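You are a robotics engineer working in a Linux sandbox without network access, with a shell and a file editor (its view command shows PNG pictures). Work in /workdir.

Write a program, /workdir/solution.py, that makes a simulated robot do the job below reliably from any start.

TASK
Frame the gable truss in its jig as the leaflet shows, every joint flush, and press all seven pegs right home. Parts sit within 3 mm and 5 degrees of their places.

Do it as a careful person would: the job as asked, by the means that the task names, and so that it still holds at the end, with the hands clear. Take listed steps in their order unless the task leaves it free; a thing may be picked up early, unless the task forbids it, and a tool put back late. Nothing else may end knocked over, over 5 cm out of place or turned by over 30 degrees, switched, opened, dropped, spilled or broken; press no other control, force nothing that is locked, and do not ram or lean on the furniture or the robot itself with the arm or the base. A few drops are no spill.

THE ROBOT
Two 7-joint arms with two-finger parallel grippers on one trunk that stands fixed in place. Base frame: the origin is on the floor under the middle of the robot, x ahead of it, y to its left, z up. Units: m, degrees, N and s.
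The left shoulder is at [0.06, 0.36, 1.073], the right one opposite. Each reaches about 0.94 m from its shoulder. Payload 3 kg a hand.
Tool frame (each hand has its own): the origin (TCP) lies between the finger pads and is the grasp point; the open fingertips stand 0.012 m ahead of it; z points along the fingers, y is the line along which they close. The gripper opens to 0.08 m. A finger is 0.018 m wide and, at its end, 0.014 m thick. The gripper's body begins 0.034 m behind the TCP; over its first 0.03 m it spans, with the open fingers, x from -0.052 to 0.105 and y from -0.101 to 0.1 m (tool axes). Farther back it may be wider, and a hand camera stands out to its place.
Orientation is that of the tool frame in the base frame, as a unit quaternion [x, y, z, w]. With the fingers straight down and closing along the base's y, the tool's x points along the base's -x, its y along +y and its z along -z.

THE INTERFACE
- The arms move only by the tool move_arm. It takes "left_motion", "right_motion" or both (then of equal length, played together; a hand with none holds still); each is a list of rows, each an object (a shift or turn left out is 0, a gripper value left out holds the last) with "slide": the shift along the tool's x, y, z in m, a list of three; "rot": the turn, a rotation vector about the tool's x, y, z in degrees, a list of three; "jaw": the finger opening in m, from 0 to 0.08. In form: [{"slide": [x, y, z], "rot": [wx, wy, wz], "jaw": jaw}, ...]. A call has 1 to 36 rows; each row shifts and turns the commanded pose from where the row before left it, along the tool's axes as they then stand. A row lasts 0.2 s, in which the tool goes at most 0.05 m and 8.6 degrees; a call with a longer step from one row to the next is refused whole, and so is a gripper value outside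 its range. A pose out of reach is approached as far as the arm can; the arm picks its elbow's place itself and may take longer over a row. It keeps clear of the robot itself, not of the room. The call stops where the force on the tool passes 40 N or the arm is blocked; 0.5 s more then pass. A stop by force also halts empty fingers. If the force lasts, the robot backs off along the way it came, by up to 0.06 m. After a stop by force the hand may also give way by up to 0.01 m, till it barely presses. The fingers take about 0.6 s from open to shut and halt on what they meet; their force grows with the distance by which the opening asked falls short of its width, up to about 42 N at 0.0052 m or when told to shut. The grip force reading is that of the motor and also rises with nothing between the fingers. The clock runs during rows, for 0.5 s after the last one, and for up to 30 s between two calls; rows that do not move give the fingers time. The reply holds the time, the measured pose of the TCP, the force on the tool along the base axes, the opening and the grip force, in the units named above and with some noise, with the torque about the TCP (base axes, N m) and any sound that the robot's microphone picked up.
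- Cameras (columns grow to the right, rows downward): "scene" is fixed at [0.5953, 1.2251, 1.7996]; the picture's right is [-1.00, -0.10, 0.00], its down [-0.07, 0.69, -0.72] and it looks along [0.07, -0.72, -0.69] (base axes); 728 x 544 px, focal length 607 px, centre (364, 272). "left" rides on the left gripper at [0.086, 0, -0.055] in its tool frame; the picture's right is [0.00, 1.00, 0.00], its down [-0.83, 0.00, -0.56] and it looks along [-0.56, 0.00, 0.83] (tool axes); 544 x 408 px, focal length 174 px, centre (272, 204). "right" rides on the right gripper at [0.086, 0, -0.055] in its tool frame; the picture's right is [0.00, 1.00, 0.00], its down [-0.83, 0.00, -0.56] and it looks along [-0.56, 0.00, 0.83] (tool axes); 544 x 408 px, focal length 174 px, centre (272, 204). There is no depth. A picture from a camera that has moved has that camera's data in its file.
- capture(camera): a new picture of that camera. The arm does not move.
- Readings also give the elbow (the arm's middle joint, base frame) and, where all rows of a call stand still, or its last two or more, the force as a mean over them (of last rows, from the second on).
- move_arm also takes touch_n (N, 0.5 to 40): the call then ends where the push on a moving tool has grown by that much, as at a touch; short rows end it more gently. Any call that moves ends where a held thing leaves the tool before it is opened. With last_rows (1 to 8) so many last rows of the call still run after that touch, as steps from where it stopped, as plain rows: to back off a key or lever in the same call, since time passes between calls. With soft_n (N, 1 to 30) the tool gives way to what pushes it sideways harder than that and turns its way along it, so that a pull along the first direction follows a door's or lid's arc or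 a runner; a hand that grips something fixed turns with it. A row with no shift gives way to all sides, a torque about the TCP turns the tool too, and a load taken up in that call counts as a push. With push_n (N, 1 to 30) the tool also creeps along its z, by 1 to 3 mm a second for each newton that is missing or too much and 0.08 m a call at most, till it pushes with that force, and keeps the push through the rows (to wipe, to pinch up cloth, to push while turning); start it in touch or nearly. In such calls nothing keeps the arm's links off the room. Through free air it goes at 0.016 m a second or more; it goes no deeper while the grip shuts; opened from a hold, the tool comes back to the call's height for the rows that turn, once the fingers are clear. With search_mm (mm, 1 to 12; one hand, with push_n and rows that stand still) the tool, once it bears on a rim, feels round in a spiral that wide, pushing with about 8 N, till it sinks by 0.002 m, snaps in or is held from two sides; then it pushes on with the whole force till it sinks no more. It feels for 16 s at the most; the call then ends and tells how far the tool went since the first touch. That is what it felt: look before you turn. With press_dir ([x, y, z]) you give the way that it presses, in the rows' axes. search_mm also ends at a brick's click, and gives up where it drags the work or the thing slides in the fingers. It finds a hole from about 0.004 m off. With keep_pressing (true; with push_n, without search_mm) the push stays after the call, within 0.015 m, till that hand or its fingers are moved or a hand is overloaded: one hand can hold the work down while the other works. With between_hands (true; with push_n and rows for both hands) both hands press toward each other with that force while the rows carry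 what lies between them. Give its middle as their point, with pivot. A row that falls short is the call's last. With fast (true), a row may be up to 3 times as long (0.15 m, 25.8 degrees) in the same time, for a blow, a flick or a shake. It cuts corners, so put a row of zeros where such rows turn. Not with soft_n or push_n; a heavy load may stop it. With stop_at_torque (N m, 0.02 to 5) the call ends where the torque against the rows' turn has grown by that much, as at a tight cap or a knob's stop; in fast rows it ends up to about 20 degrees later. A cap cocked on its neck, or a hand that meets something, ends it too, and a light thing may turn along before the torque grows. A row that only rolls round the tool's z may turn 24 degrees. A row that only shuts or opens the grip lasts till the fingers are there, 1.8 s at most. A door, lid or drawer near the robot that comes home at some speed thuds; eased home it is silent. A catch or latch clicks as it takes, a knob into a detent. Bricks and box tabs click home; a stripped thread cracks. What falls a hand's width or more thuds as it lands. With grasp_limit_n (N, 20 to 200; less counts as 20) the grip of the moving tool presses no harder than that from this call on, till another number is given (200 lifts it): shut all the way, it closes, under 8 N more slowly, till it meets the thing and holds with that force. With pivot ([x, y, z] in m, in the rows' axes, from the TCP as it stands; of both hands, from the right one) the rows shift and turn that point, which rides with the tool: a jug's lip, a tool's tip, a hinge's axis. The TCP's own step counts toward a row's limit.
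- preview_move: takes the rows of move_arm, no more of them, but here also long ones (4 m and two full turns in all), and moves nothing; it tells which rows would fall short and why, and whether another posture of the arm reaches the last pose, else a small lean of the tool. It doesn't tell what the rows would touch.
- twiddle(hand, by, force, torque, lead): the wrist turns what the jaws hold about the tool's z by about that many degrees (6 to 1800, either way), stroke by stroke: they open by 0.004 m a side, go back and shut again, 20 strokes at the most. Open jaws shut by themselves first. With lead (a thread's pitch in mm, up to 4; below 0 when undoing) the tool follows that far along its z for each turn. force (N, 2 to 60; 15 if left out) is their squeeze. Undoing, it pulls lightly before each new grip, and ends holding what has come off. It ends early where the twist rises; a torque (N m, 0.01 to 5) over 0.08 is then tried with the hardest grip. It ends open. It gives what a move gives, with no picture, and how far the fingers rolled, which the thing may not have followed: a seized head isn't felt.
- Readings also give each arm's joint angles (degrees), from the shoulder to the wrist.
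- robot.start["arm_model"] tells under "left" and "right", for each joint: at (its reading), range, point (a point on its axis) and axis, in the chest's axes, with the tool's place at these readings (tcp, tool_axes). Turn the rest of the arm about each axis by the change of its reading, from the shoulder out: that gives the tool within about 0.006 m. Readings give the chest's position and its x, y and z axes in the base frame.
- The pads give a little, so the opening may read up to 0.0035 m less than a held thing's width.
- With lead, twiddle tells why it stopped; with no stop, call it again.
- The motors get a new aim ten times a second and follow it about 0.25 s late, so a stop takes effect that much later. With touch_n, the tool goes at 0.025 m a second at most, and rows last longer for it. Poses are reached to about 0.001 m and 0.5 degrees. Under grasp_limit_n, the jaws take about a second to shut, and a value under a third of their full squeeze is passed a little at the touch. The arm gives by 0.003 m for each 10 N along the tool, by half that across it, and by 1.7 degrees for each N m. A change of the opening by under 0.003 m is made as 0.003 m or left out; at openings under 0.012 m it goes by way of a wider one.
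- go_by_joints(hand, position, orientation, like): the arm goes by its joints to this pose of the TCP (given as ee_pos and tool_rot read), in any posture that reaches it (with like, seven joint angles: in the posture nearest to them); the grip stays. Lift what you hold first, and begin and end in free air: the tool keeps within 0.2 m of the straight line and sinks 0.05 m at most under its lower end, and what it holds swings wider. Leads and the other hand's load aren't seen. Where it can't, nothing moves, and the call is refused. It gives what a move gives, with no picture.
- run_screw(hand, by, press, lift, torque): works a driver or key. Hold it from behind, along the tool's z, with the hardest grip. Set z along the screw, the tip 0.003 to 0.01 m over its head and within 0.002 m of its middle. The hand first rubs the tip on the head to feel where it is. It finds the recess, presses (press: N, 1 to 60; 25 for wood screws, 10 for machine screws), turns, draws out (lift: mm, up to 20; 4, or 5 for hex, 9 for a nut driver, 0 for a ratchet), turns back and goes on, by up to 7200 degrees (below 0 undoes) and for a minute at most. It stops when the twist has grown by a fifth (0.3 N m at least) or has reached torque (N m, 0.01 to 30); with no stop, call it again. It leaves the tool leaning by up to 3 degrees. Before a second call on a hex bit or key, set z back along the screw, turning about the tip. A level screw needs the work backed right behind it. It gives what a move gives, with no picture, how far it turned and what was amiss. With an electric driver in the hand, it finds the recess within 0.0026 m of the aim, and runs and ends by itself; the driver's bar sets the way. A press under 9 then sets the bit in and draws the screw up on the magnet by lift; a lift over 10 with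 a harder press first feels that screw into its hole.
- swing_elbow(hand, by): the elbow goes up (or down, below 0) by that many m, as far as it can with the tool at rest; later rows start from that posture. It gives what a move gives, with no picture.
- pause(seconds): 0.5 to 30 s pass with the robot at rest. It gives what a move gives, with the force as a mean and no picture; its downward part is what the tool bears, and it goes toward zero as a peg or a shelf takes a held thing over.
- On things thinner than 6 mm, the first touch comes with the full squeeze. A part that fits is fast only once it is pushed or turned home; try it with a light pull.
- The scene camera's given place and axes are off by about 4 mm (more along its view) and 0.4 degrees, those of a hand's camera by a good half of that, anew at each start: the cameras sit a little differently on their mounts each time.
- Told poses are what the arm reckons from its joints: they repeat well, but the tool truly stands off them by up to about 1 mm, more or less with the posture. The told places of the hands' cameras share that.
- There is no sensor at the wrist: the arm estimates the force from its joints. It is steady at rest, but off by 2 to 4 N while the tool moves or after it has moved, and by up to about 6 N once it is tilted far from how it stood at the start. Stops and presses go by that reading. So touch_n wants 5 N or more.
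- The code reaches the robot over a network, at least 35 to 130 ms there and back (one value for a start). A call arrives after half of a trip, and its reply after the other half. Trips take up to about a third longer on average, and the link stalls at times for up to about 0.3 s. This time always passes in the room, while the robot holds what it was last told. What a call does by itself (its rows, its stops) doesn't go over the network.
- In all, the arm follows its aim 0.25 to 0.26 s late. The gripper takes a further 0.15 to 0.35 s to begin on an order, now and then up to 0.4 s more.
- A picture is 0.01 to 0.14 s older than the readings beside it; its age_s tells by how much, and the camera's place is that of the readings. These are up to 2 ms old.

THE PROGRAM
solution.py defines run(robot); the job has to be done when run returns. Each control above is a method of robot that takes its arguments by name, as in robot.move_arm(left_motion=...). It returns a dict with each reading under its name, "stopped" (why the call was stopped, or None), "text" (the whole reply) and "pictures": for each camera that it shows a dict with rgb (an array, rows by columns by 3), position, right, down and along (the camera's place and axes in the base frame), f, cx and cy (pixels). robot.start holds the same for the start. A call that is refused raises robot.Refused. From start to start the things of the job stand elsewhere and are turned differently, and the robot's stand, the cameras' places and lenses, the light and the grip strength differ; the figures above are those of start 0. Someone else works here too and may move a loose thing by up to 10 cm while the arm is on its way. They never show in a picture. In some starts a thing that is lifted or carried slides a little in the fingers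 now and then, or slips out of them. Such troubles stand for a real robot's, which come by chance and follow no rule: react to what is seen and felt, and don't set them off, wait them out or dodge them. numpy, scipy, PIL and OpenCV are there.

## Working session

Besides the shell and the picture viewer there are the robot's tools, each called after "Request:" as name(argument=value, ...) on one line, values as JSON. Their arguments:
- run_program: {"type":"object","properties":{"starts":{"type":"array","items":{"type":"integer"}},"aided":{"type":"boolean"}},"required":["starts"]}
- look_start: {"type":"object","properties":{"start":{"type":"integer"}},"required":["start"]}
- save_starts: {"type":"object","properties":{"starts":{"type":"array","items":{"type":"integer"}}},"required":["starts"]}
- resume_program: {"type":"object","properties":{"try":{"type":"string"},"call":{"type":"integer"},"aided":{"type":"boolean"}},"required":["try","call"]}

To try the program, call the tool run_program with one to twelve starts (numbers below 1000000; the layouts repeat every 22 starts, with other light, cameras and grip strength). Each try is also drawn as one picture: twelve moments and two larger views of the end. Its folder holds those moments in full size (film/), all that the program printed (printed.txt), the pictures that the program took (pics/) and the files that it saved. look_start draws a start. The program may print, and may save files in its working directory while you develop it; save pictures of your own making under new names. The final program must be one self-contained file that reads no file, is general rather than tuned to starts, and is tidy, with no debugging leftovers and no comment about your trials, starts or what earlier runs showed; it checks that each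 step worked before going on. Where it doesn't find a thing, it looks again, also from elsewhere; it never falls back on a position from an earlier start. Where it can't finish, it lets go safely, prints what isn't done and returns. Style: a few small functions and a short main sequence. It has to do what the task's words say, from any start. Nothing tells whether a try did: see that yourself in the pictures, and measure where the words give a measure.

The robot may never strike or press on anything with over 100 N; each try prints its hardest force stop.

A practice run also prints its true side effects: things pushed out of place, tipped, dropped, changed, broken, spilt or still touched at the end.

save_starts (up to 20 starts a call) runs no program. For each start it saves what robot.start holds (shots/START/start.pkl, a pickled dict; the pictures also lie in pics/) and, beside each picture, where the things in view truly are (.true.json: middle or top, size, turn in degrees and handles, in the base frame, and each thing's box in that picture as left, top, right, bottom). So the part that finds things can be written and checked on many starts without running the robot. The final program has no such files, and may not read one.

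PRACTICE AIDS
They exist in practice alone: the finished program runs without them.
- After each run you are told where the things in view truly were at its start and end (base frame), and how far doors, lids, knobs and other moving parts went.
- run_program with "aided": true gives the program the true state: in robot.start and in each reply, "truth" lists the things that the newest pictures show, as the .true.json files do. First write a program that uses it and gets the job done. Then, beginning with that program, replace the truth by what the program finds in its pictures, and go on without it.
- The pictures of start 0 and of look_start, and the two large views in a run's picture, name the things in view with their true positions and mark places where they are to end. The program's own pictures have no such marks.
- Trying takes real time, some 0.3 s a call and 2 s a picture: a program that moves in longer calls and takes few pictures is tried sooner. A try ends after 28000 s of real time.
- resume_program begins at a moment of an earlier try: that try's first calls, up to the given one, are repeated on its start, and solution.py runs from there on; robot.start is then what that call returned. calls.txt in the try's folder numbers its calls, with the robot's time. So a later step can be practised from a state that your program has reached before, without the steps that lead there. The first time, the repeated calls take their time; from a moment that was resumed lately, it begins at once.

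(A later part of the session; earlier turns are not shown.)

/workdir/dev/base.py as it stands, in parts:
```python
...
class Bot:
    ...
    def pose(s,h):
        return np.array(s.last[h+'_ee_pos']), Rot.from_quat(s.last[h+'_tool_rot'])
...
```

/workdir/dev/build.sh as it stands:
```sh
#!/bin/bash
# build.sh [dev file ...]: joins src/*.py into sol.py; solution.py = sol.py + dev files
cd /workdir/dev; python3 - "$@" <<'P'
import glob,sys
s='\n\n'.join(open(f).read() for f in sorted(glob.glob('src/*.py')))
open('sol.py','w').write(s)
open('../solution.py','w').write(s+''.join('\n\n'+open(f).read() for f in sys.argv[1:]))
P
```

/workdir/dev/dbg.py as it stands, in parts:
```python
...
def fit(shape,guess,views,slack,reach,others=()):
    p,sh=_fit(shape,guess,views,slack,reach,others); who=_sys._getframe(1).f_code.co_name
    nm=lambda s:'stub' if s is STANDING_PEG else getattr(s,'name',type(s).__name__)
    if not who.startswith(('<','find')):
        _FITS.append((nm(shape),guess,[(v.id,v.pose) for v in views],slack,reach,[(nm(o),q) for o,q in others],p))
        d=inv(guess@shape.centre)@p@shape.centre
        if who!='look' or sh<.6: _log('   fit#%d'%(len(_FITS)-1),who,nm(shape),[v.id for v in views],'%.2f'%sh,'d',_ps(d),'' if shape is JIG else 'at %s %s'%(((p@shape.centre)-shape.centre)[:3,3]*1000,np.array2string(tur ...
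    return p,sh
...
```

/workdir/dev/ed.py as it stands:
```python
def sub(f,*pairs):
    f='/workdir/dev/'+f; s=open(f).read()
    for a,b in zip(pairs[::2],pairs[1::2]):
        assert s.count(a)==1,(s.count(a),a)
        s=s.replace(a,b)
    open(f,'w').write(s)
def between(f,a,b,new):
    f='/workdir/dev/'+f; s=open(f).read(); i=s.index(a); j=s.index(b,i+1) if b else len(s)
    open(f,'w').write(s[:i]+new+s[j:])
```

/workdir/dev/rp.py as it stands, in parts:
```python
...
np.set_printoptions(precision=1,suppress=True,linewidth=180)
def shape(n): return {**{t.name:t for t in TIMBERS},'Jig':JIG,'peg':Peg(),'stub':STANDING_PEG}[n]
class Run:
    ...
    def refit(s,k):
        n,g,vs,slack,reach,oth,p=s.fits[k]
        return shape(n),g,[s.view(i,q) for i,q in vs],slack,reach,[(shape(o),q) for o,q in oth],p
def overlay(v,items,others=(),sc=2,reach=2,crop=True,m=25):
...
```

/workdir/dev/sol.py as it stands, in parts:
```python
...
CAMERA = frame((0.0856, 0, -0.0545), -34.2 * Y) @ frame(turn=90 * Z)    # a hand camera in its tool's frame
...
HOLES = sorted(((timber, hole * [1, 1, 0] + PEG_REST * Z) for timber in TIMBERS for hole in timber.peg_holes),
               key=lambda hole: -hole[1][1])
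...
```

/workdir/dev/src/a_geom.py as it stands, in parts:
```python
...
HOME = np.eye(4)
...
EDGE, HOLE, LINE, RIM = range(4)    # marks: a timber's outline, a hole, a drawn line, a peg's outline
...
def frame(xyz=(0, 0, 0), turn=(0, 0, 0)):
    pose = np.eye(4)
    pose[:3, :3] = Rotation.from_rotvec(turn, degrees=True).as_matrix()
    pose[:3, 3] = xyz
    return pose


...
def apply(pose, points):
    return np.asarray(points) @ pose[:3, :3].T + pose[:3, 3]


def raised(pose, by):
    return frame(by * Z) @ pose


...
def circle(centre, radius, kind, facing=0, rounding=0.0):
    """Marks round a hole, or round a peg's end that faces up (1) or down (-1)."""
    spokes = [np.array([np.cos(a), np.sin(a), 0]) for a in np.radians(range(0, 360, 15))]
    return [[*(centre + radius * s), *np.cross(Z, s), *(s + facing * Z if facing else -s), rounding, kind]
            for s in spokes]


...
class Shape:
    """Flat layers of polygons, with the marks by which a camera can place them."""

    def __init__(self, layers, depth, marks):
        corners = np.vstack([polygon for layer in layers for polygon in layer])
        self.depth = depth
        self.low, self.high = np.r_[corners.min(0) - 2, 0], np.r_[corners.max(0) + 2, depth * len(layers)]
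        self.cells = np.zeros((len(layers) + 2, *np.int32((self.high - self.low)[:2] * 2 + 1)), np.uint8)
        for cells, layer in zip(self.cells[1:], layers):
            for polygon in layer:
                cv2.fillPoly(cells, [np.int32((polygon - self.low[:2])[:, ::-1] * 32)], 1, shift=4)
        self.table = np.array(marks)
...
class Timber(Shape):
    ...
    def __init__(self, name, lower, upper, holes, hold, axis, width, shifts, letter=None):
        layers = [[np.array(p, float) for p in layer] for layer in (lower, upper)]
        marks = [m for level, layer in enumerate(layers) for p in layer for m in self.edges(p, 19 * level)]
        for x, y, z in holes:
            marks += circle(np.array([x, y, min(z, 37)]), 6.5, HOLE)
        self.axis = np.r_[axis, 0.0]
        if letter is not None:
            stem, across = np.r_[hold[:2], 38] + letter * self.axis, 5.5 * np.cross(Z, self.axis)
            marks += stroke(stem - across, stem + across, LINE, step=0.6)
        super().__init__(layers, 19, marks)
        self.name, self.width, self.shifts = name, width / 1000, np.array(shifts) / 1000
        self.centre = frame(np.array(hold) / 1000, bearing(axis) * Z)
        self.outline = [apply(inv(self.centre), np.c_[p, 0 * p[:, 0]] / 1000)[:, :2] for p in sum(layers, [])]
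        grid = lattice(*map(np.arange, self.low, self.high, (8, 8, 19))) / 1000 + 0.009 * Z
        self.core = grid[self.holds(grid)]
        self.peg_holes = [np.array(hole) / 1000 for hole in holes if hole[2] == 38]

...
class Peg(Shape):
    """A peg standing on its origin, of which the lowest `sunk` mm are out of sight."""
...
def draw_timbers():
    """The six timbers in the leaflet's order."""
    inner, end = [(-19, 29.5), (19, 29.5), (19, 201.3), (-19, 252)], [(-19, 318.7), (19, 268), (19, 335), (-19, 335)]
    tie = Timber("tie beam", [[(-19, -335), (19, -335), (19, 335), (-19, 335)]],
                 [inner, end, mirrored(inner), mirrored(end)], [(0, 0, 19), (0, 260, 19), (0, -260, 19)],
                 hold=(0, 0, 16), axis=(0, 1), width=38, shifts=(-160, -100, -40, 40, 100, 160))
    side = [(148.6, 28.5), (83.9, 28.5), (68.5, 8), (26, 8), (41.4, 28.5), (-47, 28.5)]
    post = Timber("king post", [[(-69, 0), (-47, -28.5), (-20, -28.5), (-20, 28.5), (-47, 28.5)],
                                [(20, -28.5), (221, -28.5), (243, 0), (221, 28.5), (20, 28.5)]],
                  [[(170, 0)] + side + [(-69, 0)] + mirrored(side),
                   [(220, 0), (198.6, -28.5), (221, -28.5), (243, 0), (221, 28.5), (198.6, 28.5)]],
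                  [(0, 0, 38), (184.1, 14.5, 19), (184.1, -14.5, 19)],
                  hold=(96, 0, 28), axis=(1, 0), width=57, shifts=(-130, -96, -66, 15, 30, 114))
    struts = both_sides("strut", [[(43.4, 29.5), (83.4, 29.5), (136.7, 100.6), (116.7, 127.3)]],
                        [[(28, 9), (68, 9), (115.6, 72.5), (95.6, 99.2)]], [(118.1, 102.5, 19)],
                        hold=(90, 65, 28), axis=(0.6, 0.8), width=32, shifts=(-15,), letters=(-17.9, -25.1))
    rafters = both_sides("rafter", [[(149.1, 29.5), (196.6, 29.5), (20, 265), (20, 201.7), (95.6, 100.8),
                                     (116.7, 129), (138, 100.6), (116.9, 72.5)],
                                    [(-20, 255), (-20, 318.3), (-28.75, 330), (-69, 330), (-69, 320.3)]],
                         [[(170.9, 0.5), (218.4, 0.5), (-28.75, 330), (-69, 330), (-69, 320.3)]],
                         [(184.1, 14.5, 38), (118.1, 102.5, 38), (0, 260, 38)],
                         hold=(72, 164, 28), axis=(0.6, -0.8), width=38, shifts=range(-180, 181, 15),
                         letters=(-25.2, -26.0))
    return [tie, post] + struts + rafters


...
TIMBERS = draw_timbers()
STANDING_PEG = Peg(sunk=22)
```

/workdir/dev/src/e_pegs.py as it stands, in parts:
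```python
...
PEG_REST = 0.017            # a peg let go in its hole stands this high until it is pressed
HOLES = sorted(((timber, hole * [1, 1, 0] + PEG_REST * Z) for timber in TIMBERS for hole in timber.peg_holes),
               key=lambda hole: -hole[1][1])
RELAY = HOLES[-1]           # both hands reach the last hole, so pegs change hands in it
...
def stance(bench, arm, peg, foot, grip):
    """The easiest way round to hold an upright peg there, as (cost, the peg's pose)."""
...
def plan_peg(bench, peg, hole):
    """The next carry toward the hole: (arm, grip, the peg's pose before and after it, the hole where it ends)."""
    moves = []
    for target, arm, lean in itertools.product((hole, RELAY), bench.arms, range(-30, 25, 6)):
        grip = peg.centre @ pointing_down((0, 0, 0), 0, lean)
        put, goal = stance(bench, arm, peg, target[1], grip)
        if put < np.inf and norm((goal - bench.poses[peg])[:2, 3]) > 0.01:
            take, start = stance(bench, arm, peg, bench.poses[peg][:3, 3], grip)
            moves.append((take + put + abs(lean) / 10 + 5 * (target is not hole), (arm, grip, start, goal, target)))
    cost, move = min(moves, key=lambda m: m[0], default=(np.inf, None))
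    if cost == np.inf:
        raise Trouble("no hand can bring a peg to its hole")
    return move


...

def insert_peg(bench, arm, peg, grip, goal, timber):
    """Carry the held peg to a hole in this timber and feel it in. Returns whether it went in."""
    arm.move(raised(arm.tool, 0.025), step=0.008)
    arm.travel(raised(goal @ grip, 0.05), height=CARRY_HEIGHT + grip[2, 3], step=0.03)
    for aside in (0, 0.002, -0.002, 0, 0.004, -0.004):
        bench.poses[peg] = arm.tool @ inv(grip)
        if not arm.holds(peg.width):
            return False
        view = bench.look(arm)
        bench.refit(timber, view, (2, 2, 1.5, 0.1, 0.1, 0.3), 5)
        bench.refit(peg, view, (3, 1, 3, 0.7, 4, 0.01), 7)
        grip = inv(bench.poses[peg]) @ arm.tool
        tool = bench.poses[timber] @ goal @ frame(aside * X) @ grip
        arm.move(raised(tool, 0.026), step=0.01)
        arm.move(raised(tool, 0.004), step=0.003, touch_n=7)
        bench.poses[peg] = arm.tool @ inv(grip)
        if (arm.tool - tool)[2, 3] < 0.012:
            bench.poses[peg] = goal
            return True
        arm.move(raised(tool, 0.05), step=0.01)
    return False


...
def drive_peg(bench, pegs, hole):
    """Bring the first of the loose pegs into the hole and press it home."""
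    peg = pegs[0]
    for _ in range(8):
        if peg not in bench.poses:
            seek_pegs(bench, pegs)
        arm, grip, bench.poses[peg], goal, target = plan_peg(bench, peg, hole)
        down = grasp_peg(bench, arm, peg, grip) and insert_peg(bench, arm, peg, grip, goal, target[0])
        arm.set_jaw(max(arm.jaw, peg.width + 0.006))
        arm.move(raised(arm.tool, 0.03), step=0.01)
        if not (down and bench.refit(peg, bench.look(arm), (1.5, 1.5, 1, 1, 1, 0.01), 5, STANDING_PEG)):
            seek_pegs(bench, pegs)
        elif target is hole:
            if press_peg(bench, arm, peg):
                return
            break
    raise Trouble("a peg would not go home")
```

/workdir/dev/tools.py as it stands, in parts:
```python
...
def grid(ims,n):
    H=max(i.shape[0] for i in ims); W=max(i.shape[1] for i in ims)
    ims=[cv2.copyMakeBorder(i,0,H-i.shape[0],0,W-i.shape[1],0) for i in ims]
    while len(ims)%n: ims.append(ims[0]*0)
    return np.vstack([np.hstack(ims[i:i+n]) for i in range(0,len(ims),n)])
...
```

```bash
cd /workdir/dev; python3 - <<'E'
from ed import *
sub('src/a_geom.py','letters=(-25.2, -26.0)','letters=(-25.2, -17.8)',
'STANDING_PEG = Peg(sunk=22)','STANDING_PEG = Peg(sunk=22)\nPEG_HOLE = Shape([[np.zeros((3, 2))]], 1, circle(37 * Z, 6.5, HOLE))\nPEG_HOLE.centre = HOME')
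E
./build.sh dbg.py; cat > t11.py <<'E'
from rp import *
import sys
r=Run(int(sys.argv[1])); ims=[]
for k,f in enumerate(r.fits):
    if 'rafter' in f[0] or 'king' in f[0]:
        sh,g,vs,slack,reach,oth,p=r.refit(k); v=vs[0]
        if v.id<200: continue
        tcp=(v.pose@inv(CAMERA))[:3,3]
        h=min((h for t,h in HOLES),key=lambda h:norm((h-tcp)[:2]))*[1,1,0]
        q,share=fit(PEG_HOLE,frame(h),vs,(3,3,.01,.01,.01,.01),5,[o for o in oth if o[0].name=='peg'])
        p2,s2=fit(sh,HOME,vs,(2,2,.01,.01,.01,.3),5,oth)
        print(k,v.id,h*1000,'hole',(q[:3,3]-h)*1000,'%.2f'%share,'timber',(apply(p,h)-h)*1000,'fixedz',(apply(p2,h)-h)*1000,'%.2f'%s2)
        ims.append(overlay(v,[(PEG_HOLE,q)],sc=5,m=14))
cv2.imwrite('/tmp/o.png',grid(ims,7))
E
python3 t11.py 13; grep -E "insert_peg.*touch_n|refit peg|stub" ../runs/013*/log.txt | sed 's/  */ /g' | cut -c1-150
```

```text
5 213 [   0. -260.    0.] hole [-1.  -1.7 -0. ] 1.00 timber [-0.5 -1.8 -0.7] fixedz [-0.6 -1.7 -0. ] 0.94
12 227 [  0. 260.   0.] hole [-0.9 -0.1 -0. ] 1.00 timber [-0.4 -0.6 -0.1] fixedz [-0.5 -0.5 -0. ] 0.99
19 252 [   0. -260.    0.] hole [-0.5 -1.8 -0. ] 1.00 timber [-0.2 -1.6 -1.1] fixedz [-0.1 -1.5 -0. ] 0.96
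26 266 [118.1 102.5   0. ] hole [ 0.1 -0.   0. ] 1.00 timber [ 0.9 -0.1 -1.2] fixedz [ 0.6 -0.8 -0. ] 0.95
33 291 [   0. -260.    0.] hole [-1.  -1.3 -0. ] 1.00 timber [-0.8 -1.1 -0.7] fixedz [-0.8 -1.  -0. ] 0.98
40 305 [184.1  14.5   0. ] hole [ 0.2 -0.   0. ] 0.96 timber [ 1.7 -0.2 -2.1] fixedz [ 0.3  0.1 -0. ] 0.96
43 309 [184.1  14.5   0. ] hole [0.4 0.4 0. ] 1.00 timber [ 1.8  0.  -2. ] fixedz [ 0.4  0.4 -0. ] 1.00
46 313 [184.1  14.5   0. ] hole [0.7 0.3 0. ] 1.00 timber [ 2.  -0.1 -1.9] fixedz [ 0.7  0.3 -0. ] 1.00
53 343 [0. 0. 0.] hole [-0.9 -0.2  0. ] 1.00 timber [-0.5 -0.6 -0.4] fixedz [-0.6 -0.6  0. ] 0.95
60 369 [   0. -260.    0.] hole [-1.2 -1.7 -0. ] 1.00 timber [-0.7 -1.5 -1. ] fixedz [-0.8 -1.2 -0. ] 0.99
67 383 [184.1 -14.5   0. ] hole [-1.2 -2.4 -0. ] 1.00 timber [-0.6 -3.4 -1.5] fixedz [-1.1 -2.2 -0. ] 1.00
74 410 [ 118.1 -102.5    0. ] hole [ 0.1 -0.   0. ] 1.00 timber [ 1.5  0.  -1.8] fixedz [ 0.3 -0.3 -0. ] 0.60
77 414 [ 118.1 -102.5    0. ] hole [-0.1 -0.6 -0. ] 1.00 timber [ 0.9 -0.1 -1.5] fixedz [-0.1 -0.6 -0. ] 0.57
80 418 [ 118.1 -102.5    0. ] hole [0.3 0.8 0. ] 0.92 timber [ 1.9  0.5 -1.6] fixedz [ 0.8  0.1 -0. ] 0.55
83 422 [ 118.1 -102.5    0. ] hole [ 0.3 -0.2  0. ] 0.96 timber [ 2.1  0.7 -2.1] fixedz [ 0.6  0.2 -0. ] 0.76
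90 451 [   0. -260.    0.] hole [ 1.  -0.1  0. ] 1.00 timber [ 1.5 -0.  -1. ] fixedz [ 1.4  0.2 -0. ] 1.00
 fit#3 refit stub [207] 0.95 d [-0.3 0.2 -0. ] [ 0.11 -0.02 0. ] at [ 38.3 -551.2 -4.7] [ 0.11 -0.03 -3.59]
 fit#6 refit peg [213] 1.00 d [ 0.9 0.1 -0.2] [ 0.11 -1.38 0. ] at [ 1. -258.6 66. ] [ 0.14 -1.15 23.55]
215 r insert_peg [ -0.4 -262.4 71. ] w11.7 F [-0.8, 1.5, -0.2] {'touch_n': 7} 
 fit#8 refit stub [218] 0.93 d [-1.2 -2.1 -0.6] [ 0.52 -0.06 0. ] at [ -0.3 -262.4 16.4] [ 0.53 0.04 23.4 ]
 fit#10 refit stub [221] 0.90 d [ 0.7 -0.2 0.1] [-0.39 -0.01 -0. ] at [ 0. -262.5 16.4] [ -0.38 0.12 -39.2 ]
 fit#13 refit peg [227] 0.97 d [-0.4 -0.5 -0.3] [-0.08 0.66 -0. ] at [ -0.2 259.4 67.5] [0.02 0.37 4.46]
229 l insert_peg [ -0.1 260. 71.5] w11.7 F [0.9, -0.2, -1.2] {'touch_n': 7} 
 fit#15 refit stub [232] 0.97 d [-2.4 -0.7 -1.5] [ 0.15 -0.05 0. ] at [ -2.3 259.1 15.5] [ 0.15 -0.04 4.66]
 fit#17 refit stub [246] 1.00 d [ 0. 0.5 -0. ] [ 0. -0.03 -0. ] at [ 61.7 -516. -5. ] [ 0. -0.03 -0.36]
 fit#20 refit peg [252] 1.00 d [ 0.7 -0.4 0.7] [-0.07 -1.24 0. ] at [ 0.8 -260.3 66.6] [ 0.37 -1.14 23.2 ]
254 r insert_peg [ -0.7 -261.2 69.8] w11.7 F [0.1, -0.8, -0.2] {'touch_n': 7} 
 fit#22 refit stub [257] 0.90 d [-1.5 -1.5 -0.6] [ 0.39 -0.03 0. ] at [ -0.8 -262. 16.4] [ 0.39 0.06 23.4 ]
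 fit#24 refit stub [260] 0.85 d [0.8 0.2 0. ] [-0.22 -0.01 0. ] at [ -0.2 -262. 16.4] [ -0.22 0.06 -39.2 ]
 fit#27 refit peg [266] 0.97 d [-0. -0.6 1.2] [-0.13 0.75 -0. ] at [118.3 102.2 69.7] [ 0.29 0.31 -9.06]
268 l insert_peg [119.6 102.8 69. ] w12.0 F [-0.9, -0.3, -1.6] {'touch_n': 7} 
 fit#29 refit stub [271] 0.93 d [-2.1 -0.7 -1.3] [ 0.21 -0.03 0. ] at [115.9 102.1 15.7] [ 0.21 -0.04 -8.93]
 fit#31 refit stub [285] 0.97 d [ 0.1 0.1 -0. ] [ 0.38 -0.05 0. ] at [ 74.2 -574.8 -4.6] [ 0.37 -0.06 -5.42]
 fit#34 refit peg [291] 1.00 d [ 0.6 -0. 0.2] [ 0.06 -1.08 0. ] at [ -0.7 -259.9 66.4] [ 0.12 -1.09 23.24]
293 r insert_peg [ -0.7 -260.8 70.3] w12.0 F [-0.8, 0.2, 0.7] {'touch_n': 7} 
 fit#36 refit stub [296] 1.00 d [-3. -2.6 -1.4] [ 0.73 -0.05 0. ] at [ -1.7 -263.6 15.6] [ 0.73 0.1 23.4 ]
 fit#38 refit stub [299] 1.00 d [-0.1 0.7 -0. ] [ 0.55 -0.02 0. ] at [ -1.6 -262.3 15.6] [ 0.52 -0.2 -39.33]
 fit#41 refit peg [305] 0.82 d [ 0.2 -0.2 0.9] [-0. 0.52 0. ] at [184.6 14.6 69.3] [ 0.21 0.3 -14.69]
307 l insert_peg [185.6 14.5 84.7] w11.7 F [-1.5, -0.2, -2.8] {'touch_n': 7} STOP row 7 (left hand): changed by as much as was asked 
 fit#44 refit peg [309] 0.87 d [ 0. -0.1 -0.1] [-0.05 0.33 0. ] at [185.8 14.4 64.7] [ 0.4 0.18 -14.2 ]
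311 l insert_peg [188.2 14.6 88.1] w11.7 F [-2.6, -0.2, -2.0] {'touch_n': 7} STOP row 6 (left hand): changed by as much as was asked 
 fit#47 refit peg [313] 0.92 d [ 0.2 0.2 -0.3] [ 0.08 -0.09 0. ] at [187.7 13.7 64.4] [ 0.12 -0.15 -14.11]
315 l insert_peg [184.2 15.2 68.7] w11.7 F [-2.0, -0.2, -1.1] {'touch_n': 7} 
 fit#49 refit stub [318] 0.95 d [-1.3 0.4 -1.1] [ 0.29 0.01 -0. ] at [182.9 15.2 15.9] [ 0.29 -0.03 -14.49]
 fit#51 refit stub [337] 0.95 d [ 0.1 0.3 -0. ] [ 0.06 -0.05 0. ] at [ 97.4 -539.8 -5. ] [ 0.06 -0.05 -2.33]
 fit#54 refit peg [343] 0.95 d [0.3 0.3 0.3] [ 0.12 -1.19 0. ] at [ 0.1 -0.1 67. ] [ 0.34 -1.02 41.36]
345 r insert_peg [-0.6 -0.5 70.1] w11.7 F [0.1, 0.4, 0.9] {'touch_n': 7} 
 fit#56 refit stub [348] 0.78 d [-0.1 0.2 0.1] [0.42 0. 0. ] at [-0.2 0.1 17.1] [ 0.4 0.15 41.29]
 fit#58 refit stub [362] 0.97 d [0.3 0.4 0. ] [ 0.09 -0.05 -0. ] at [ 110.2 -598.2 -4.8] [ 0.08 -0.05 -7.08]
 fit#61 refit peg [369] 1.00 d [ 0.3 -0.4 -0.5] [-0.11 -1.44 0. ] at [ 0.2 -260. 66. ] [ 0.23 -1.29 23.16]
371 r insert_peg [ -1. -261.8 70.5] w12.0 F [1.0, -0.1, 0.1] {'touch_n': 7} 
 fit#63 refit stub [374] 0.90 d [-3. -1.4 -1.5] [-0.13 -0.03 -0. ] at [ -2.2 -262.5 15.5] [-0.12 -0.05 23.4 ]
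 fit#65 refit stub [377] 0.95 d [-0.5 1.3 -0.1] [-0. -0. 0.] at [ -1.6 -261.2 15.4] [ -0. -0. -39.31]
 fit#68 refit peg [383] 0.97 d [ 0.2 -0. -0.5] [ 0.15 -0.98 0. ] at [183.9 -15.6 66.7] [ -0.12 -0.81 -31.64]
385 l insert_peg [184.3 -17.3 70.6] w11.2 F [-1.3, 1.2, -1.2] {'touch_n': 7} 
 fit#70 refit stub [388] 0.82 d [ 1.2 -1.8 0.4] [-0.18 -0.05 -0. ] at [184.2 -16.6 17.4] [ -0.19 -0. -31.5 ]
 fit#72 refit stub [403] 0.92 d [ 1.3 0.3 -0. ] [ 0.07 -0.05 -0. ] at [ 134.4 -563.5 -4.8] [ 0.06 -0.05 -4.09]
 fit#75 refit peg [410] 1.00 d [ 0.4 0.2 -0.3] [-0.07 -0.71 0. ] at [ 119.1 -102.1 65.8] [-0.01 -0.58 30.53]
412 r insert_peg [ 117. -106.4 87.3] w11.7 F [-0.7, -2.0, 0.2] {'touch_n': 7} STOP row 7 (right hand): changed by as much as was asked 
 fit#78 refit peg [414] 1.00 d [0. 0.2 0.1] [-0.04 0.18 0. ] at [ 117.5 -106.1 65.1] [-0.09 0.52 30.42]
416 r insert_peg [ 120.8 -101.5 86.6] w11.7 F [-0.5, 1.1, -0.5] {'touch_n': 7} STOP row 7 (right hand): changed by as much as was asked 
 fit#81 refit peg [418] 1.00 d [ 0.1 0. -0. ] [-0.07 -0.1 0. ] at [ 120.4 -101.8 65.4] [-0.08 0.07 29.94]
420 r insert_peg [ 116.7 -103.8 87.7] w11.7 F [1.0, 0.2, 0.0] {'touch_n': 7} STOP row 7 (right hand): changed by as much as was asked 
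 fit#84 refit peg [422] 1.00 d [ 0. -0.1 -0.3] [-0.06 -0.06 0. ] at [ 117.9 -104.1 65. ] [-0.13 -0. 29.94]
424 r insert_peg [ 120.4 -102.3 69.1] w11.7 F [-1.7, 0.0, -0.1] {'touch_n': 7} 
 fit#86 refit stub [427] 0.87 d [ 0.3 0.5 -0. ] [ 0.16 -0.02 -0. ] at [ 118.2 -101.9 17. ] [ 0.16 0.02 30.3 ]
 fit#88 refit stub [444] 0.97 d [ 0.3 0.3 -0. ] [ 0.24 -0.06 0. ] at [ 168.4 -587.3 -4.4] [ 0.24 -0.07 -5.71]
 fit#91 refit peg [451] 1.00 d [ 0.8 0. -0.8] [ 0.06 -1.69 0. ] at [ 0.9 -259.8 65.7] [ 0.29 -1.45 23.31]
453 r insert_peg [ 1.3 -260. 70.7] w12.0 F [0.1, -0.5, -1.0] {'touch_n': 7} 
 fit#93 refit stub [456] 0.97 d [-0.4 -0.6 -0.5] [-0.05 -0.09 -0. ] at [ -0.1 -260.7 16.5] [-0.03 -0.1 23.4 ]
```

View /tmp/o.png

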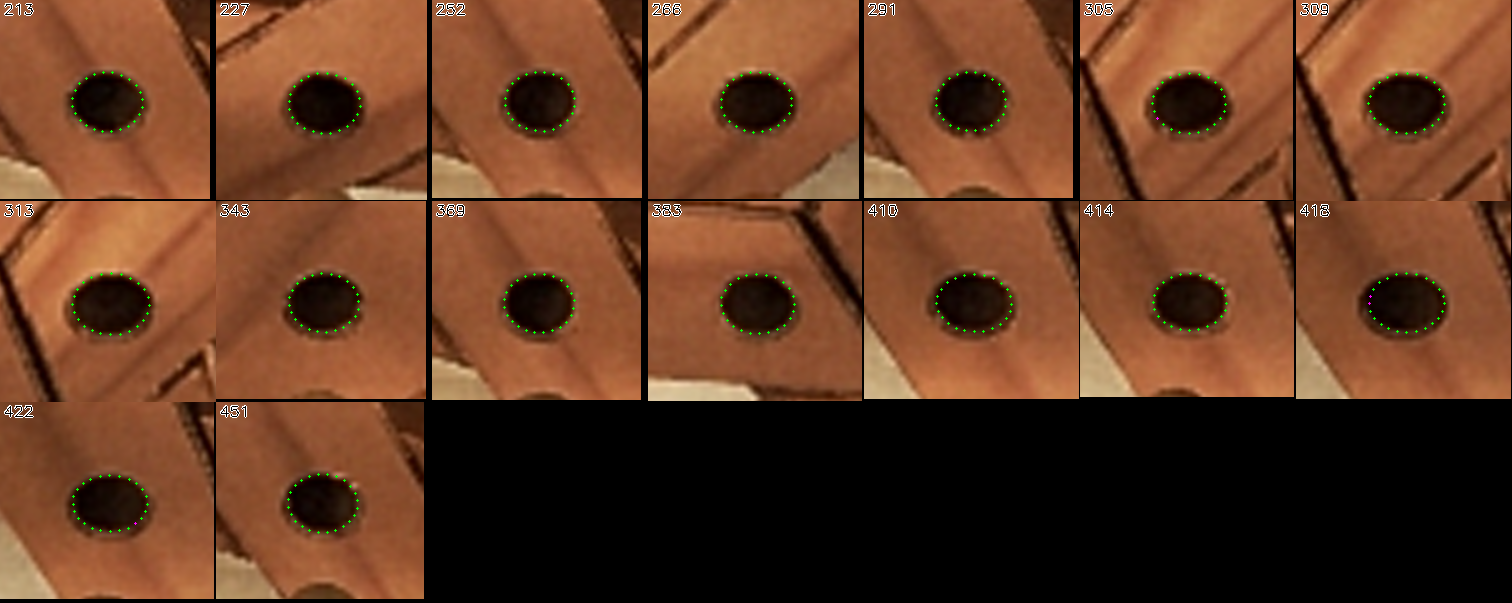

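```bash
cd /workdir/dev; python3 - <<'E'
from ed import *
sub('src/a_geom.py','\nPEG_HOLE = Shape([[np.zeros((3, 2))]], 1, circle(37 * Z, 6.5, HOLE))\nPEG_HOLE.centre = HOME','\nPEG_HOLE = Shape([[np.zeros((3, 2))]], 1, circle(37.2 * Z, 6.9, HOLE))',
'''    """Flat layers of polygons, with the marks by which a camera can place them."""
''','''    """Flat layers of polygons, with the marks by which a camera can place them."""
    centre = HOME
''','min(z, 37)]), 6.5, HOLE)','min(z, 37.2)]), 6.7, HOLE)')
sub('src/e_pegs.py','''HOLES = sorted(((timber, hole * [1, 1, 0] + PEG_REST * Z) for timber in TIMBERS for hole in timber.peg_holes),
               key=lambda hole: -hole[1][1])''','''HOLES = sorted((hole * [1, 1, 0] for timber in TIMBERS for hole in timber.peg_holes), key=lambda hole: -hole[1])''',
'stance(bench, arm, peg, target[1], grip)','stance(bench, arm, peg, target + PEG_REST * Z, grip)',
'''def insert_peg(bench, arm, peg, grip, goal, timber):
    """Carry the held peg to a hole in this timber and feel it in. Returns whether it went in."""''','''def insert_peg(bench, arm, peg, grip, goal):
    """Carry the held peg to a hole and feel it in. Returns whether it went in."""''',
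'''        bench.refit(timber, view, (2, 2, 1.5, 0.1, 0.1, 0.3), 5)
''','''        hole, share = fit(PEG_HOLE, raised(goal, -PEG_REST), [view], (3, 3, 0.01, 0.01, 0.01, 0.01), 5)
        goal = raised(hole, PEG_REST) if share > 0.6 else goal
''','tool = bench.poses[timber] @ goal @ frame(aside * X) @ grip','tool = goal @ frame(aside) @ grip',
'for aside in (0, 0.002, -0.002, 0, 0.004, -0.004):','for aside in 0.0016 * np.array([0 * X, X, -X, Y, -Y, 2 * X, -2 * X]):',
'insert_peg(bench, arm, peg, grip, goal, target[0])','insert_peg(bench, arm, peg, grip, goal)',
'(1.5, 1.5, 1, 1, 1, 0.01), 5, STANDING_PEG','(1, 1, 0.3, 1, 1, 0.01), 5, STANDING_PEG')
sub('dbg.py',"nm=lambda s:'stub' if s is STANDING_PEG else","nm=lambda s:'stub' if s is STANDING_PEG else 'hole' if s is PEG_HOLE else")
sub('rp.py',"'stub':STANDING_PEG","'stub':STANDING_PEG,'hole':PEG_HOLE")
E
./build.sh dbg.py; python3 -c "import sol"; nproc; free -g
```

```text
2
               total        used        free      shared  buff/cache   available
Mem:               3           0           3           0           0           3
Swap:              0           0           0
```

Request:
run_program(starts=[0,1,2,3,4,5])

```text
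start 0: the program ran to its end; ended at 225 s after 140 calls; force stops 0; side effects: none; picture: runs/014_start0/film.png
truly, at the start (base frame, m): tie beam middle [0.536, 0.153, 0.759], turned -87.0 degrees; king post middle [0.744, 0.661, 0.759], turned -178.0 degrees; left strut middle [0.518, 0.59, 0.759], turned -91.0 degrees; right strut middle [0.585, -0.326, 0.759], turned -78.0 degrees; left rafter middle [0.831, 0.575, 0.759], turned 2.0 degrees; right rafter middle [0.852, -0.276, 0.759], turned -177.0 degrees; oak peg middle [0.709, -0.359, 0.775], turned -127.0 degrees; oak peg middle [0.743, -0.385, 0.775], turned -127.0 degrees; oak peg middle [0.777, -0.411, 0.775], turned -127.0 degrees; oak peg middle [0.812, -0.437, 0.775], turned -127.0 degrees; oak peg middle [0.683, -0.393, 0.775], turned -127.0 degrees; oak peg middle [0.718, -0.419, 0.775], turned -127.0 degrees; oak peg middle [0.752, -0.444, 0.775], turned -127.0 degrees
truly, at the end (base frame, m): tie beam middle [0.694, 0.151, 0.771], turned -90.0 degrees; king post middle [0.744, 0.661, 0.759], turned -178.0 degrees; left strut middle [0.518, 0.59, 0.759], turned -91.0 degrees; right strut middle [0.585, -0.326, 0.759], turned -78.0 degrees; left rafter middle [0.831, 0.575, 0.759], turned 2.0 degrees; right rafter middle [0.852, -0.276, 0.759], turned -177.0 degrees; oak peg middle [0.709, -0.359, 0.775], turned -127.0 degrees; oak peg middle [0.743, -0.385, 0.775], turned -127.0 degrees; oak peg middle [0.777, -0.411, 0.775], turned -127.0 degrees; oak peg middle [0.812, -0.437, 0.775], turned -127.0 degrees; oak peg middle [0.683, -0.393, 0.775], turned -127.0 degrees; oak peg middle [0.718, -0.419, 0.775], turned -127.0 degrees; oak peg middle [0.752, -0.444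, 0.775], turned -127.0 degrees; peg block middle [0.748, -0.415, 0.754], turned -127.0 degrees
Not done: the king post would not go into its place
real s 254

start 1: the program ran to its end; ended at 1072 s after 636 calls; force stops 1, the hardest at 40 N; side effects: none; picture: runs/014_start1/film.png
truly, at the start (base frame, m): tie beam middle [0.492, 0.195, 0.759], turned -90.0 degrees; king post middle [0.745, 0.776, 0.759], turned 22.0 degrees; left strut middle [0.503, 0.678, 0.759], turned -94.0 degrees; right strut middle [0.486, -0.251, 0.759], turned -91.0 degrees; left rafter middle [0.758, 0.631, 0.759], turned -6.0 degrees; right rafter middle [0.726, -0.417, 0.759], turned 12.0 degrees; oak peg middle [0.549, -0.223, 0.775], turned -91.0 degrees; oak peg middle [0.592, -0.224, 0.775], turned -91.0 degrees; oak peg middle [0.635, -0.225, 0.775], turned -91.0 degrees; oak peg middle [0.678, -0.226, 0.775], turned -91.0 degrees; oak peg middle [0.549, -0.265, 0.775], turned -91.0 degrees; oak peg middle [0.592, -0.266, 0.775], turned -91.0 degrees; oak peg middle [0.635, -0.267, 0.775], turned -91.0 degrees; peg block middle [0.613, -0.245, 0.754], turned -91.0 degrees
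truly, at the end (base frame, m): tie beam middle [0.644, 0.201, 0.771], turned -90.0 degrees; king post middle [0.731, 0.2, 0.771], turned 0.0 degrees; left strut middle [0.728, 0.259, 0.771], turned -127.0 degrees; right strut middle [0.729, 0.142, 0.771], turned -53.0 degrees; left rafter middle [0.716, 0.364, 0.771], turned -53.0 degrees; right rafter middle [0.717, 0.037, 0.771], turned -127.0 degrees; oak peg middle [0.694, 0.352, 0.758], turned -143.0 degrees; oak peg middle [0.761, 0.303, 0.78], turned -43.0 degrees; oak peg middle [0.69, 0.338, 0.765], turned 18.0 degrees; oak peg middle [0.677, 0.263, 0.758], turned 176.0 degrees; oak peg middle [0.802, 0.342, 0.758], turned 41.0 degrees; oak peg middle [0.643, 0.461, 0.78], turned -29.0 degrees; oak peg middle [0.878, 0.333, 0.758], turned -83.0 degrees; peg block middle [0.622, -0.242, 0.754], turned -90.0 degrees
Not done: a peg would not go home
real s 1518

start 2: the program ran to its end; ended at 943 s after 557 calls; force stops 0; side effects: truss peg3 on the floor; picture: runs/014_start2/film.png
truly, at the start (base frame, m): tie beam middle [0.484, 0.226, 0.759], turned -91.0 degrees; king post middle [0.811, 0.834, 0.759], turned -22.0 degrees; left strut middle [0.526, 0.741, 0.759], turned -90.0 degrees; right strut middle [0.632, -0.365, 0.759], turned 161.0 degrees; left rafter middle [0.807, 0.709, 0.759], turned 0.0 degrees; right rafter middle [0.735, -0.166, 0.759], turned -2.0 degrees; oak peg middle [0.539, -0.238, 0.775], turned -93.0 degrees; oak peg middle [0.582, -0.24, 0.775], turned -93.0 degrees; oak peg middle [0.625, -0.242, 0.775], turned -93.0 degrees; oak peg middle [0.668, -0.245, 0.775], turned -93.0 degrees; oak peg middle [0.537, -0.279, 0.775], turned -93.0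 degrees; oak peg middle [0.58, -0.282, 0.775], turned -93.0 degrees; oak peg middle [0.623, -0.284, 0.775], turned -93.0 degrees; peg block middle [0.602, -0.262, 0.754], turned -93.0 degrees
truly, at the end (base frame, m): tie beam middle [0.644, 0.25, 0.771], turned -90.0 degrees; king post middle [0.731, 0.25, 0.771], turned 0.0 degrees; left strut middle [0.728, 0.309, 0.771], turned -127.0 degrees; right strut middle [0.729, 0.191, 0.771], turned -54.0 degrees; left rafter middle [0.716, 0.414, 0.771], turned -53.0 degrees; right rafter middle [0.716, 0.086, 0.771], turned -127.0 degrees; oak peg middle [0.721, 0.61, 0.758], turned -87.0 degrees; oak peg middle [0.643, 0.51, 0.78], turned -15.0 degrees; oak peg middle [0.582, 0.514, 0.758], turned 103.0 degrees; oak peg middle [0.596, 0.505, 0.766], turned -28.0 degrees; oak peg middle [0.477, 0.487, 0.746], turned 171.0 degrees; oak peg middle [0.683, 0.524, 0.775], turned -38.0 degrees; peg block middle [0.61, -0.256, 0.754], turned -94.0 degrees
Not done: a peg would not go home
real s 1154

start 3: the program ran to its end; ended at 873 s after 491 calls; force stops 1, the hardest at 47 N; side effects: none; picture: runs/014_start3/film.png
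truly, at the start (base frame, m): tie beam middle [0.497, 0.381, 0.759], turned -90.0 degrees; king post middle [0.667, 0.926, 0.759], turned 147.0 degrees; left strut middle [0.463, 0.809, 0.759], turned -100.0 degrees; right strut middle [0.474, -0.13, 0.759], turned 85.0 degrees; left rafter middle [0.766, 0.767, 0.759], turned -1.0 degrees; right rafter middle [0.814, -0.087, 0.759], turned -1.0 degrees; oak peg middle [0.549, -0.177, 0.775], turned -91.0 degrees; oak peg middle [0.592, -0.178, 0.775], turned -91.0 degrees; oak peg middle [0.635, -0.179, 0.775], turned -91.0 degrees; oak peg middle [0.678, -0.179, 0.775], turned -91.0 degrees; oak peg middle [0.549, -0.219, 0.775], turned -91.0 degrees; oak peg middle [0.592, -0.22, 0.775], turned -91.0 degrees; oak peg middle [0.635, -0.221, 0.775], turned -91.0 degrees; peg block middle [0.613, -0.199, 0.754], turned -91.0 degrees
truly, at the end (base frame, m): tie beam middle [0.644, 0.349, 0.771], turned -90.0 degrees; king post middle [0.732, 0.35, 0.771], turned 0.0 degrees; left strut middle [0.729, 0.408, 0.771], turned -127.0 degrees; right strut middle [0.729, 0.291, 0.771], turned -53.0 degrees; left rafter middle [0.716, 0.513, 0.771], turned -53.0 degrees; right rafter middle [0.717, 0.186, 0.771], turned -127.0 degrees; oak peg middle [0.645, 0.089, 0.78], turned -68.0 degrees; oak peg middle [0.762, 0.452, 0.78], turned -42.0 degrees; oak peg middle [0.828, 0.335, 0.78], turned -51.0 degrees; oak peg middle [0.762, 0.247, 0.78], turned -48.0 degrees; oak peg middle [0.643, 0.609, 0.78], turned -19.0 degrees; oak peg middle [0.828, 0.365, 0.78], turned -49.0 degrees; peg block middle [0.614, -0.199, 0.754], turned -91.0 degrees
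real s 989

start 4: the program ran to its end; ended at 852 s after 581 calls; force stops 0; side effects: none; picture: runs/014_start4/film.png
truly, at the start (base frame, m): tie beam middle [0.497, 0.178, 0.759], turned -90.0 degrees; king post middle [0.751, 0.725, 0.759], turned 170.0 degrees; left strut middle [0.532, 0.684, 0.759], turned -102.0 degrees; right strut middle [0.5, -0.36, 0.759], turned 101.0 degrees; left rafter middle [0.834, 0.619, 0.759], turned -2.0 degrees; right rafter middle [0.748, -0.235, 0.759], turned 2.0 degrees; oak peg middle [0.668, -0.317, 0.775], turned -125.0 degrees; oak peg middle [0.703, -0.342, 0.775], turned -125.0 degrees; oak peg middle [0.738, -0.367, 0.775], turned -125.0 degrees; oak peg middle [0.773, -0.392, 0.775], turned -125.0 degrees; oak peg middle [0.643, -0.351, 0.775], turned -125.0 degrees; oak peg middle [0.678, -0.376, 0.775], turned -125.0 degrees; oak peg middle [0.713, -0.401, 0.775], turned -125.0 degrees; peg block middle [0.708, -0.371, 0.754], turned -125.0 degrees
truly, at the end (base frame, m): tie beam middle [0.644, 0.199, 0.771], turned -90.0 degrees; king post middle [0.731, 0.2, 0.771], turned 0.0 degrees; left strut middle [0.729, 0.258, 0.771], turned -127.0 degrees; right strut middle [0.728, 0.141, 0.771], turned -54.0 degrees; left rafter middle [0.717, 0.363, 0.771], turned -53.0 degrees; right rafter middle [0.716, 0.035, 0.771], turned -127.0 degrees; oak peg middle [0.703, -0.342, 0.775], turned -125.0 degrees; oak peg middle [0.738, -0.367, 0.775], turned -125.0 degrees; oak peg middle [0.763, 0.302, 0.78], turned -64.0 degrees; oak peg middle [0.678, -0.376, 0.775], turned -125.0 degrees; oak peg middle [0.713, -0.401, 0.775], turned -125.0 degrees; peg block middle [0.708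, -0.371, 0.754], turned -125.0 degrees
Not done: a peg would not go home
real s 930

start 5: the program ran to its end; ended at 222 s after 120 calls; force stops 0; side effects: none; picture: runs/014_start5/film.png
truly, at the start (base frame, m): tie beam middle [0.487, 0.259, 0.759], turned -93.0 degrees; king post middle [0.739, 0.756, 0.759], turned 1.0 degrees; left strut middle [0.473, 0.729, 0.759], turned -96.0 degrees; right strut middle [0.555, -0.229, 0.759], turned -109.0 degrees; left rafter middle [0.767, 0.666, 0.759], turned 3.0 degrees; right rafter middle [0.853, -0.171, 0.759], turned 2.0 degrees; oak peg middle [0.667, -0.253, 0.775], turned -87.0 degrees; oak peg middle [0.71, -0.251, 0.775], turned -87.0 degrees; oak peg middle [0.753, -0.249, 0.775], turned -87.0 degrees; oak peg middle [0.796, -0.246, 0.775], turned -87.0 degrees; oak peg middle [0.67, -0.295, 0.775], turned -87.0 degrees; oak peg middle [0.713, -0.293, 0.775], turned -87.0 degrees; oak peg middle [0.756, -0.291, 0.775], turned -87.0 degrees; peg block middle [0.733, -0.271, 0.754], turned -87.0 degrees
truly, at the end (base frame, m): tie beam middle [0.644, 0.25, 0.771], turned -90.0 degrees; king post middle [0.731, 0.25, 0.771], turned 0.0 degrees; left strut middle [0.729, 0.309, 0.771], turned -127.0 degrees; right strut middle [0.61, -0.163, 0.765], turned -109.0 degrees; left rafter middle [0.767, 0.666, 0.759], turned 3.0 degrees; right rafter middle [0.853, -0.171, 0.759], turned 2.0 degrees; oak peg middle [0.667, -0.253, 0.775], turned -87.0 degrees; oak peg middle [0.71, -0.251, 0.775], turned -87.0 degrees; oak peg middle [0.753, -0.249, 0.775], turned -87.0 degrees; oak peg middle [0.796, -0.246, 0.775], turned -87.0 degrees; oak peg middle [0.67, -0.295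, 0.775], turned -87.0 degrees; oak peg middle [0.713, -0.293, 0.775], turned -87.0 degrees; oak peg middle [0.756, -0.291, 0.775], turned -87.0 degrees; peg block middle [0.733, -0.271, 0.754], turned -87.0 degrees
Not done: no hand can take the right strut where it lies
real s 275
```

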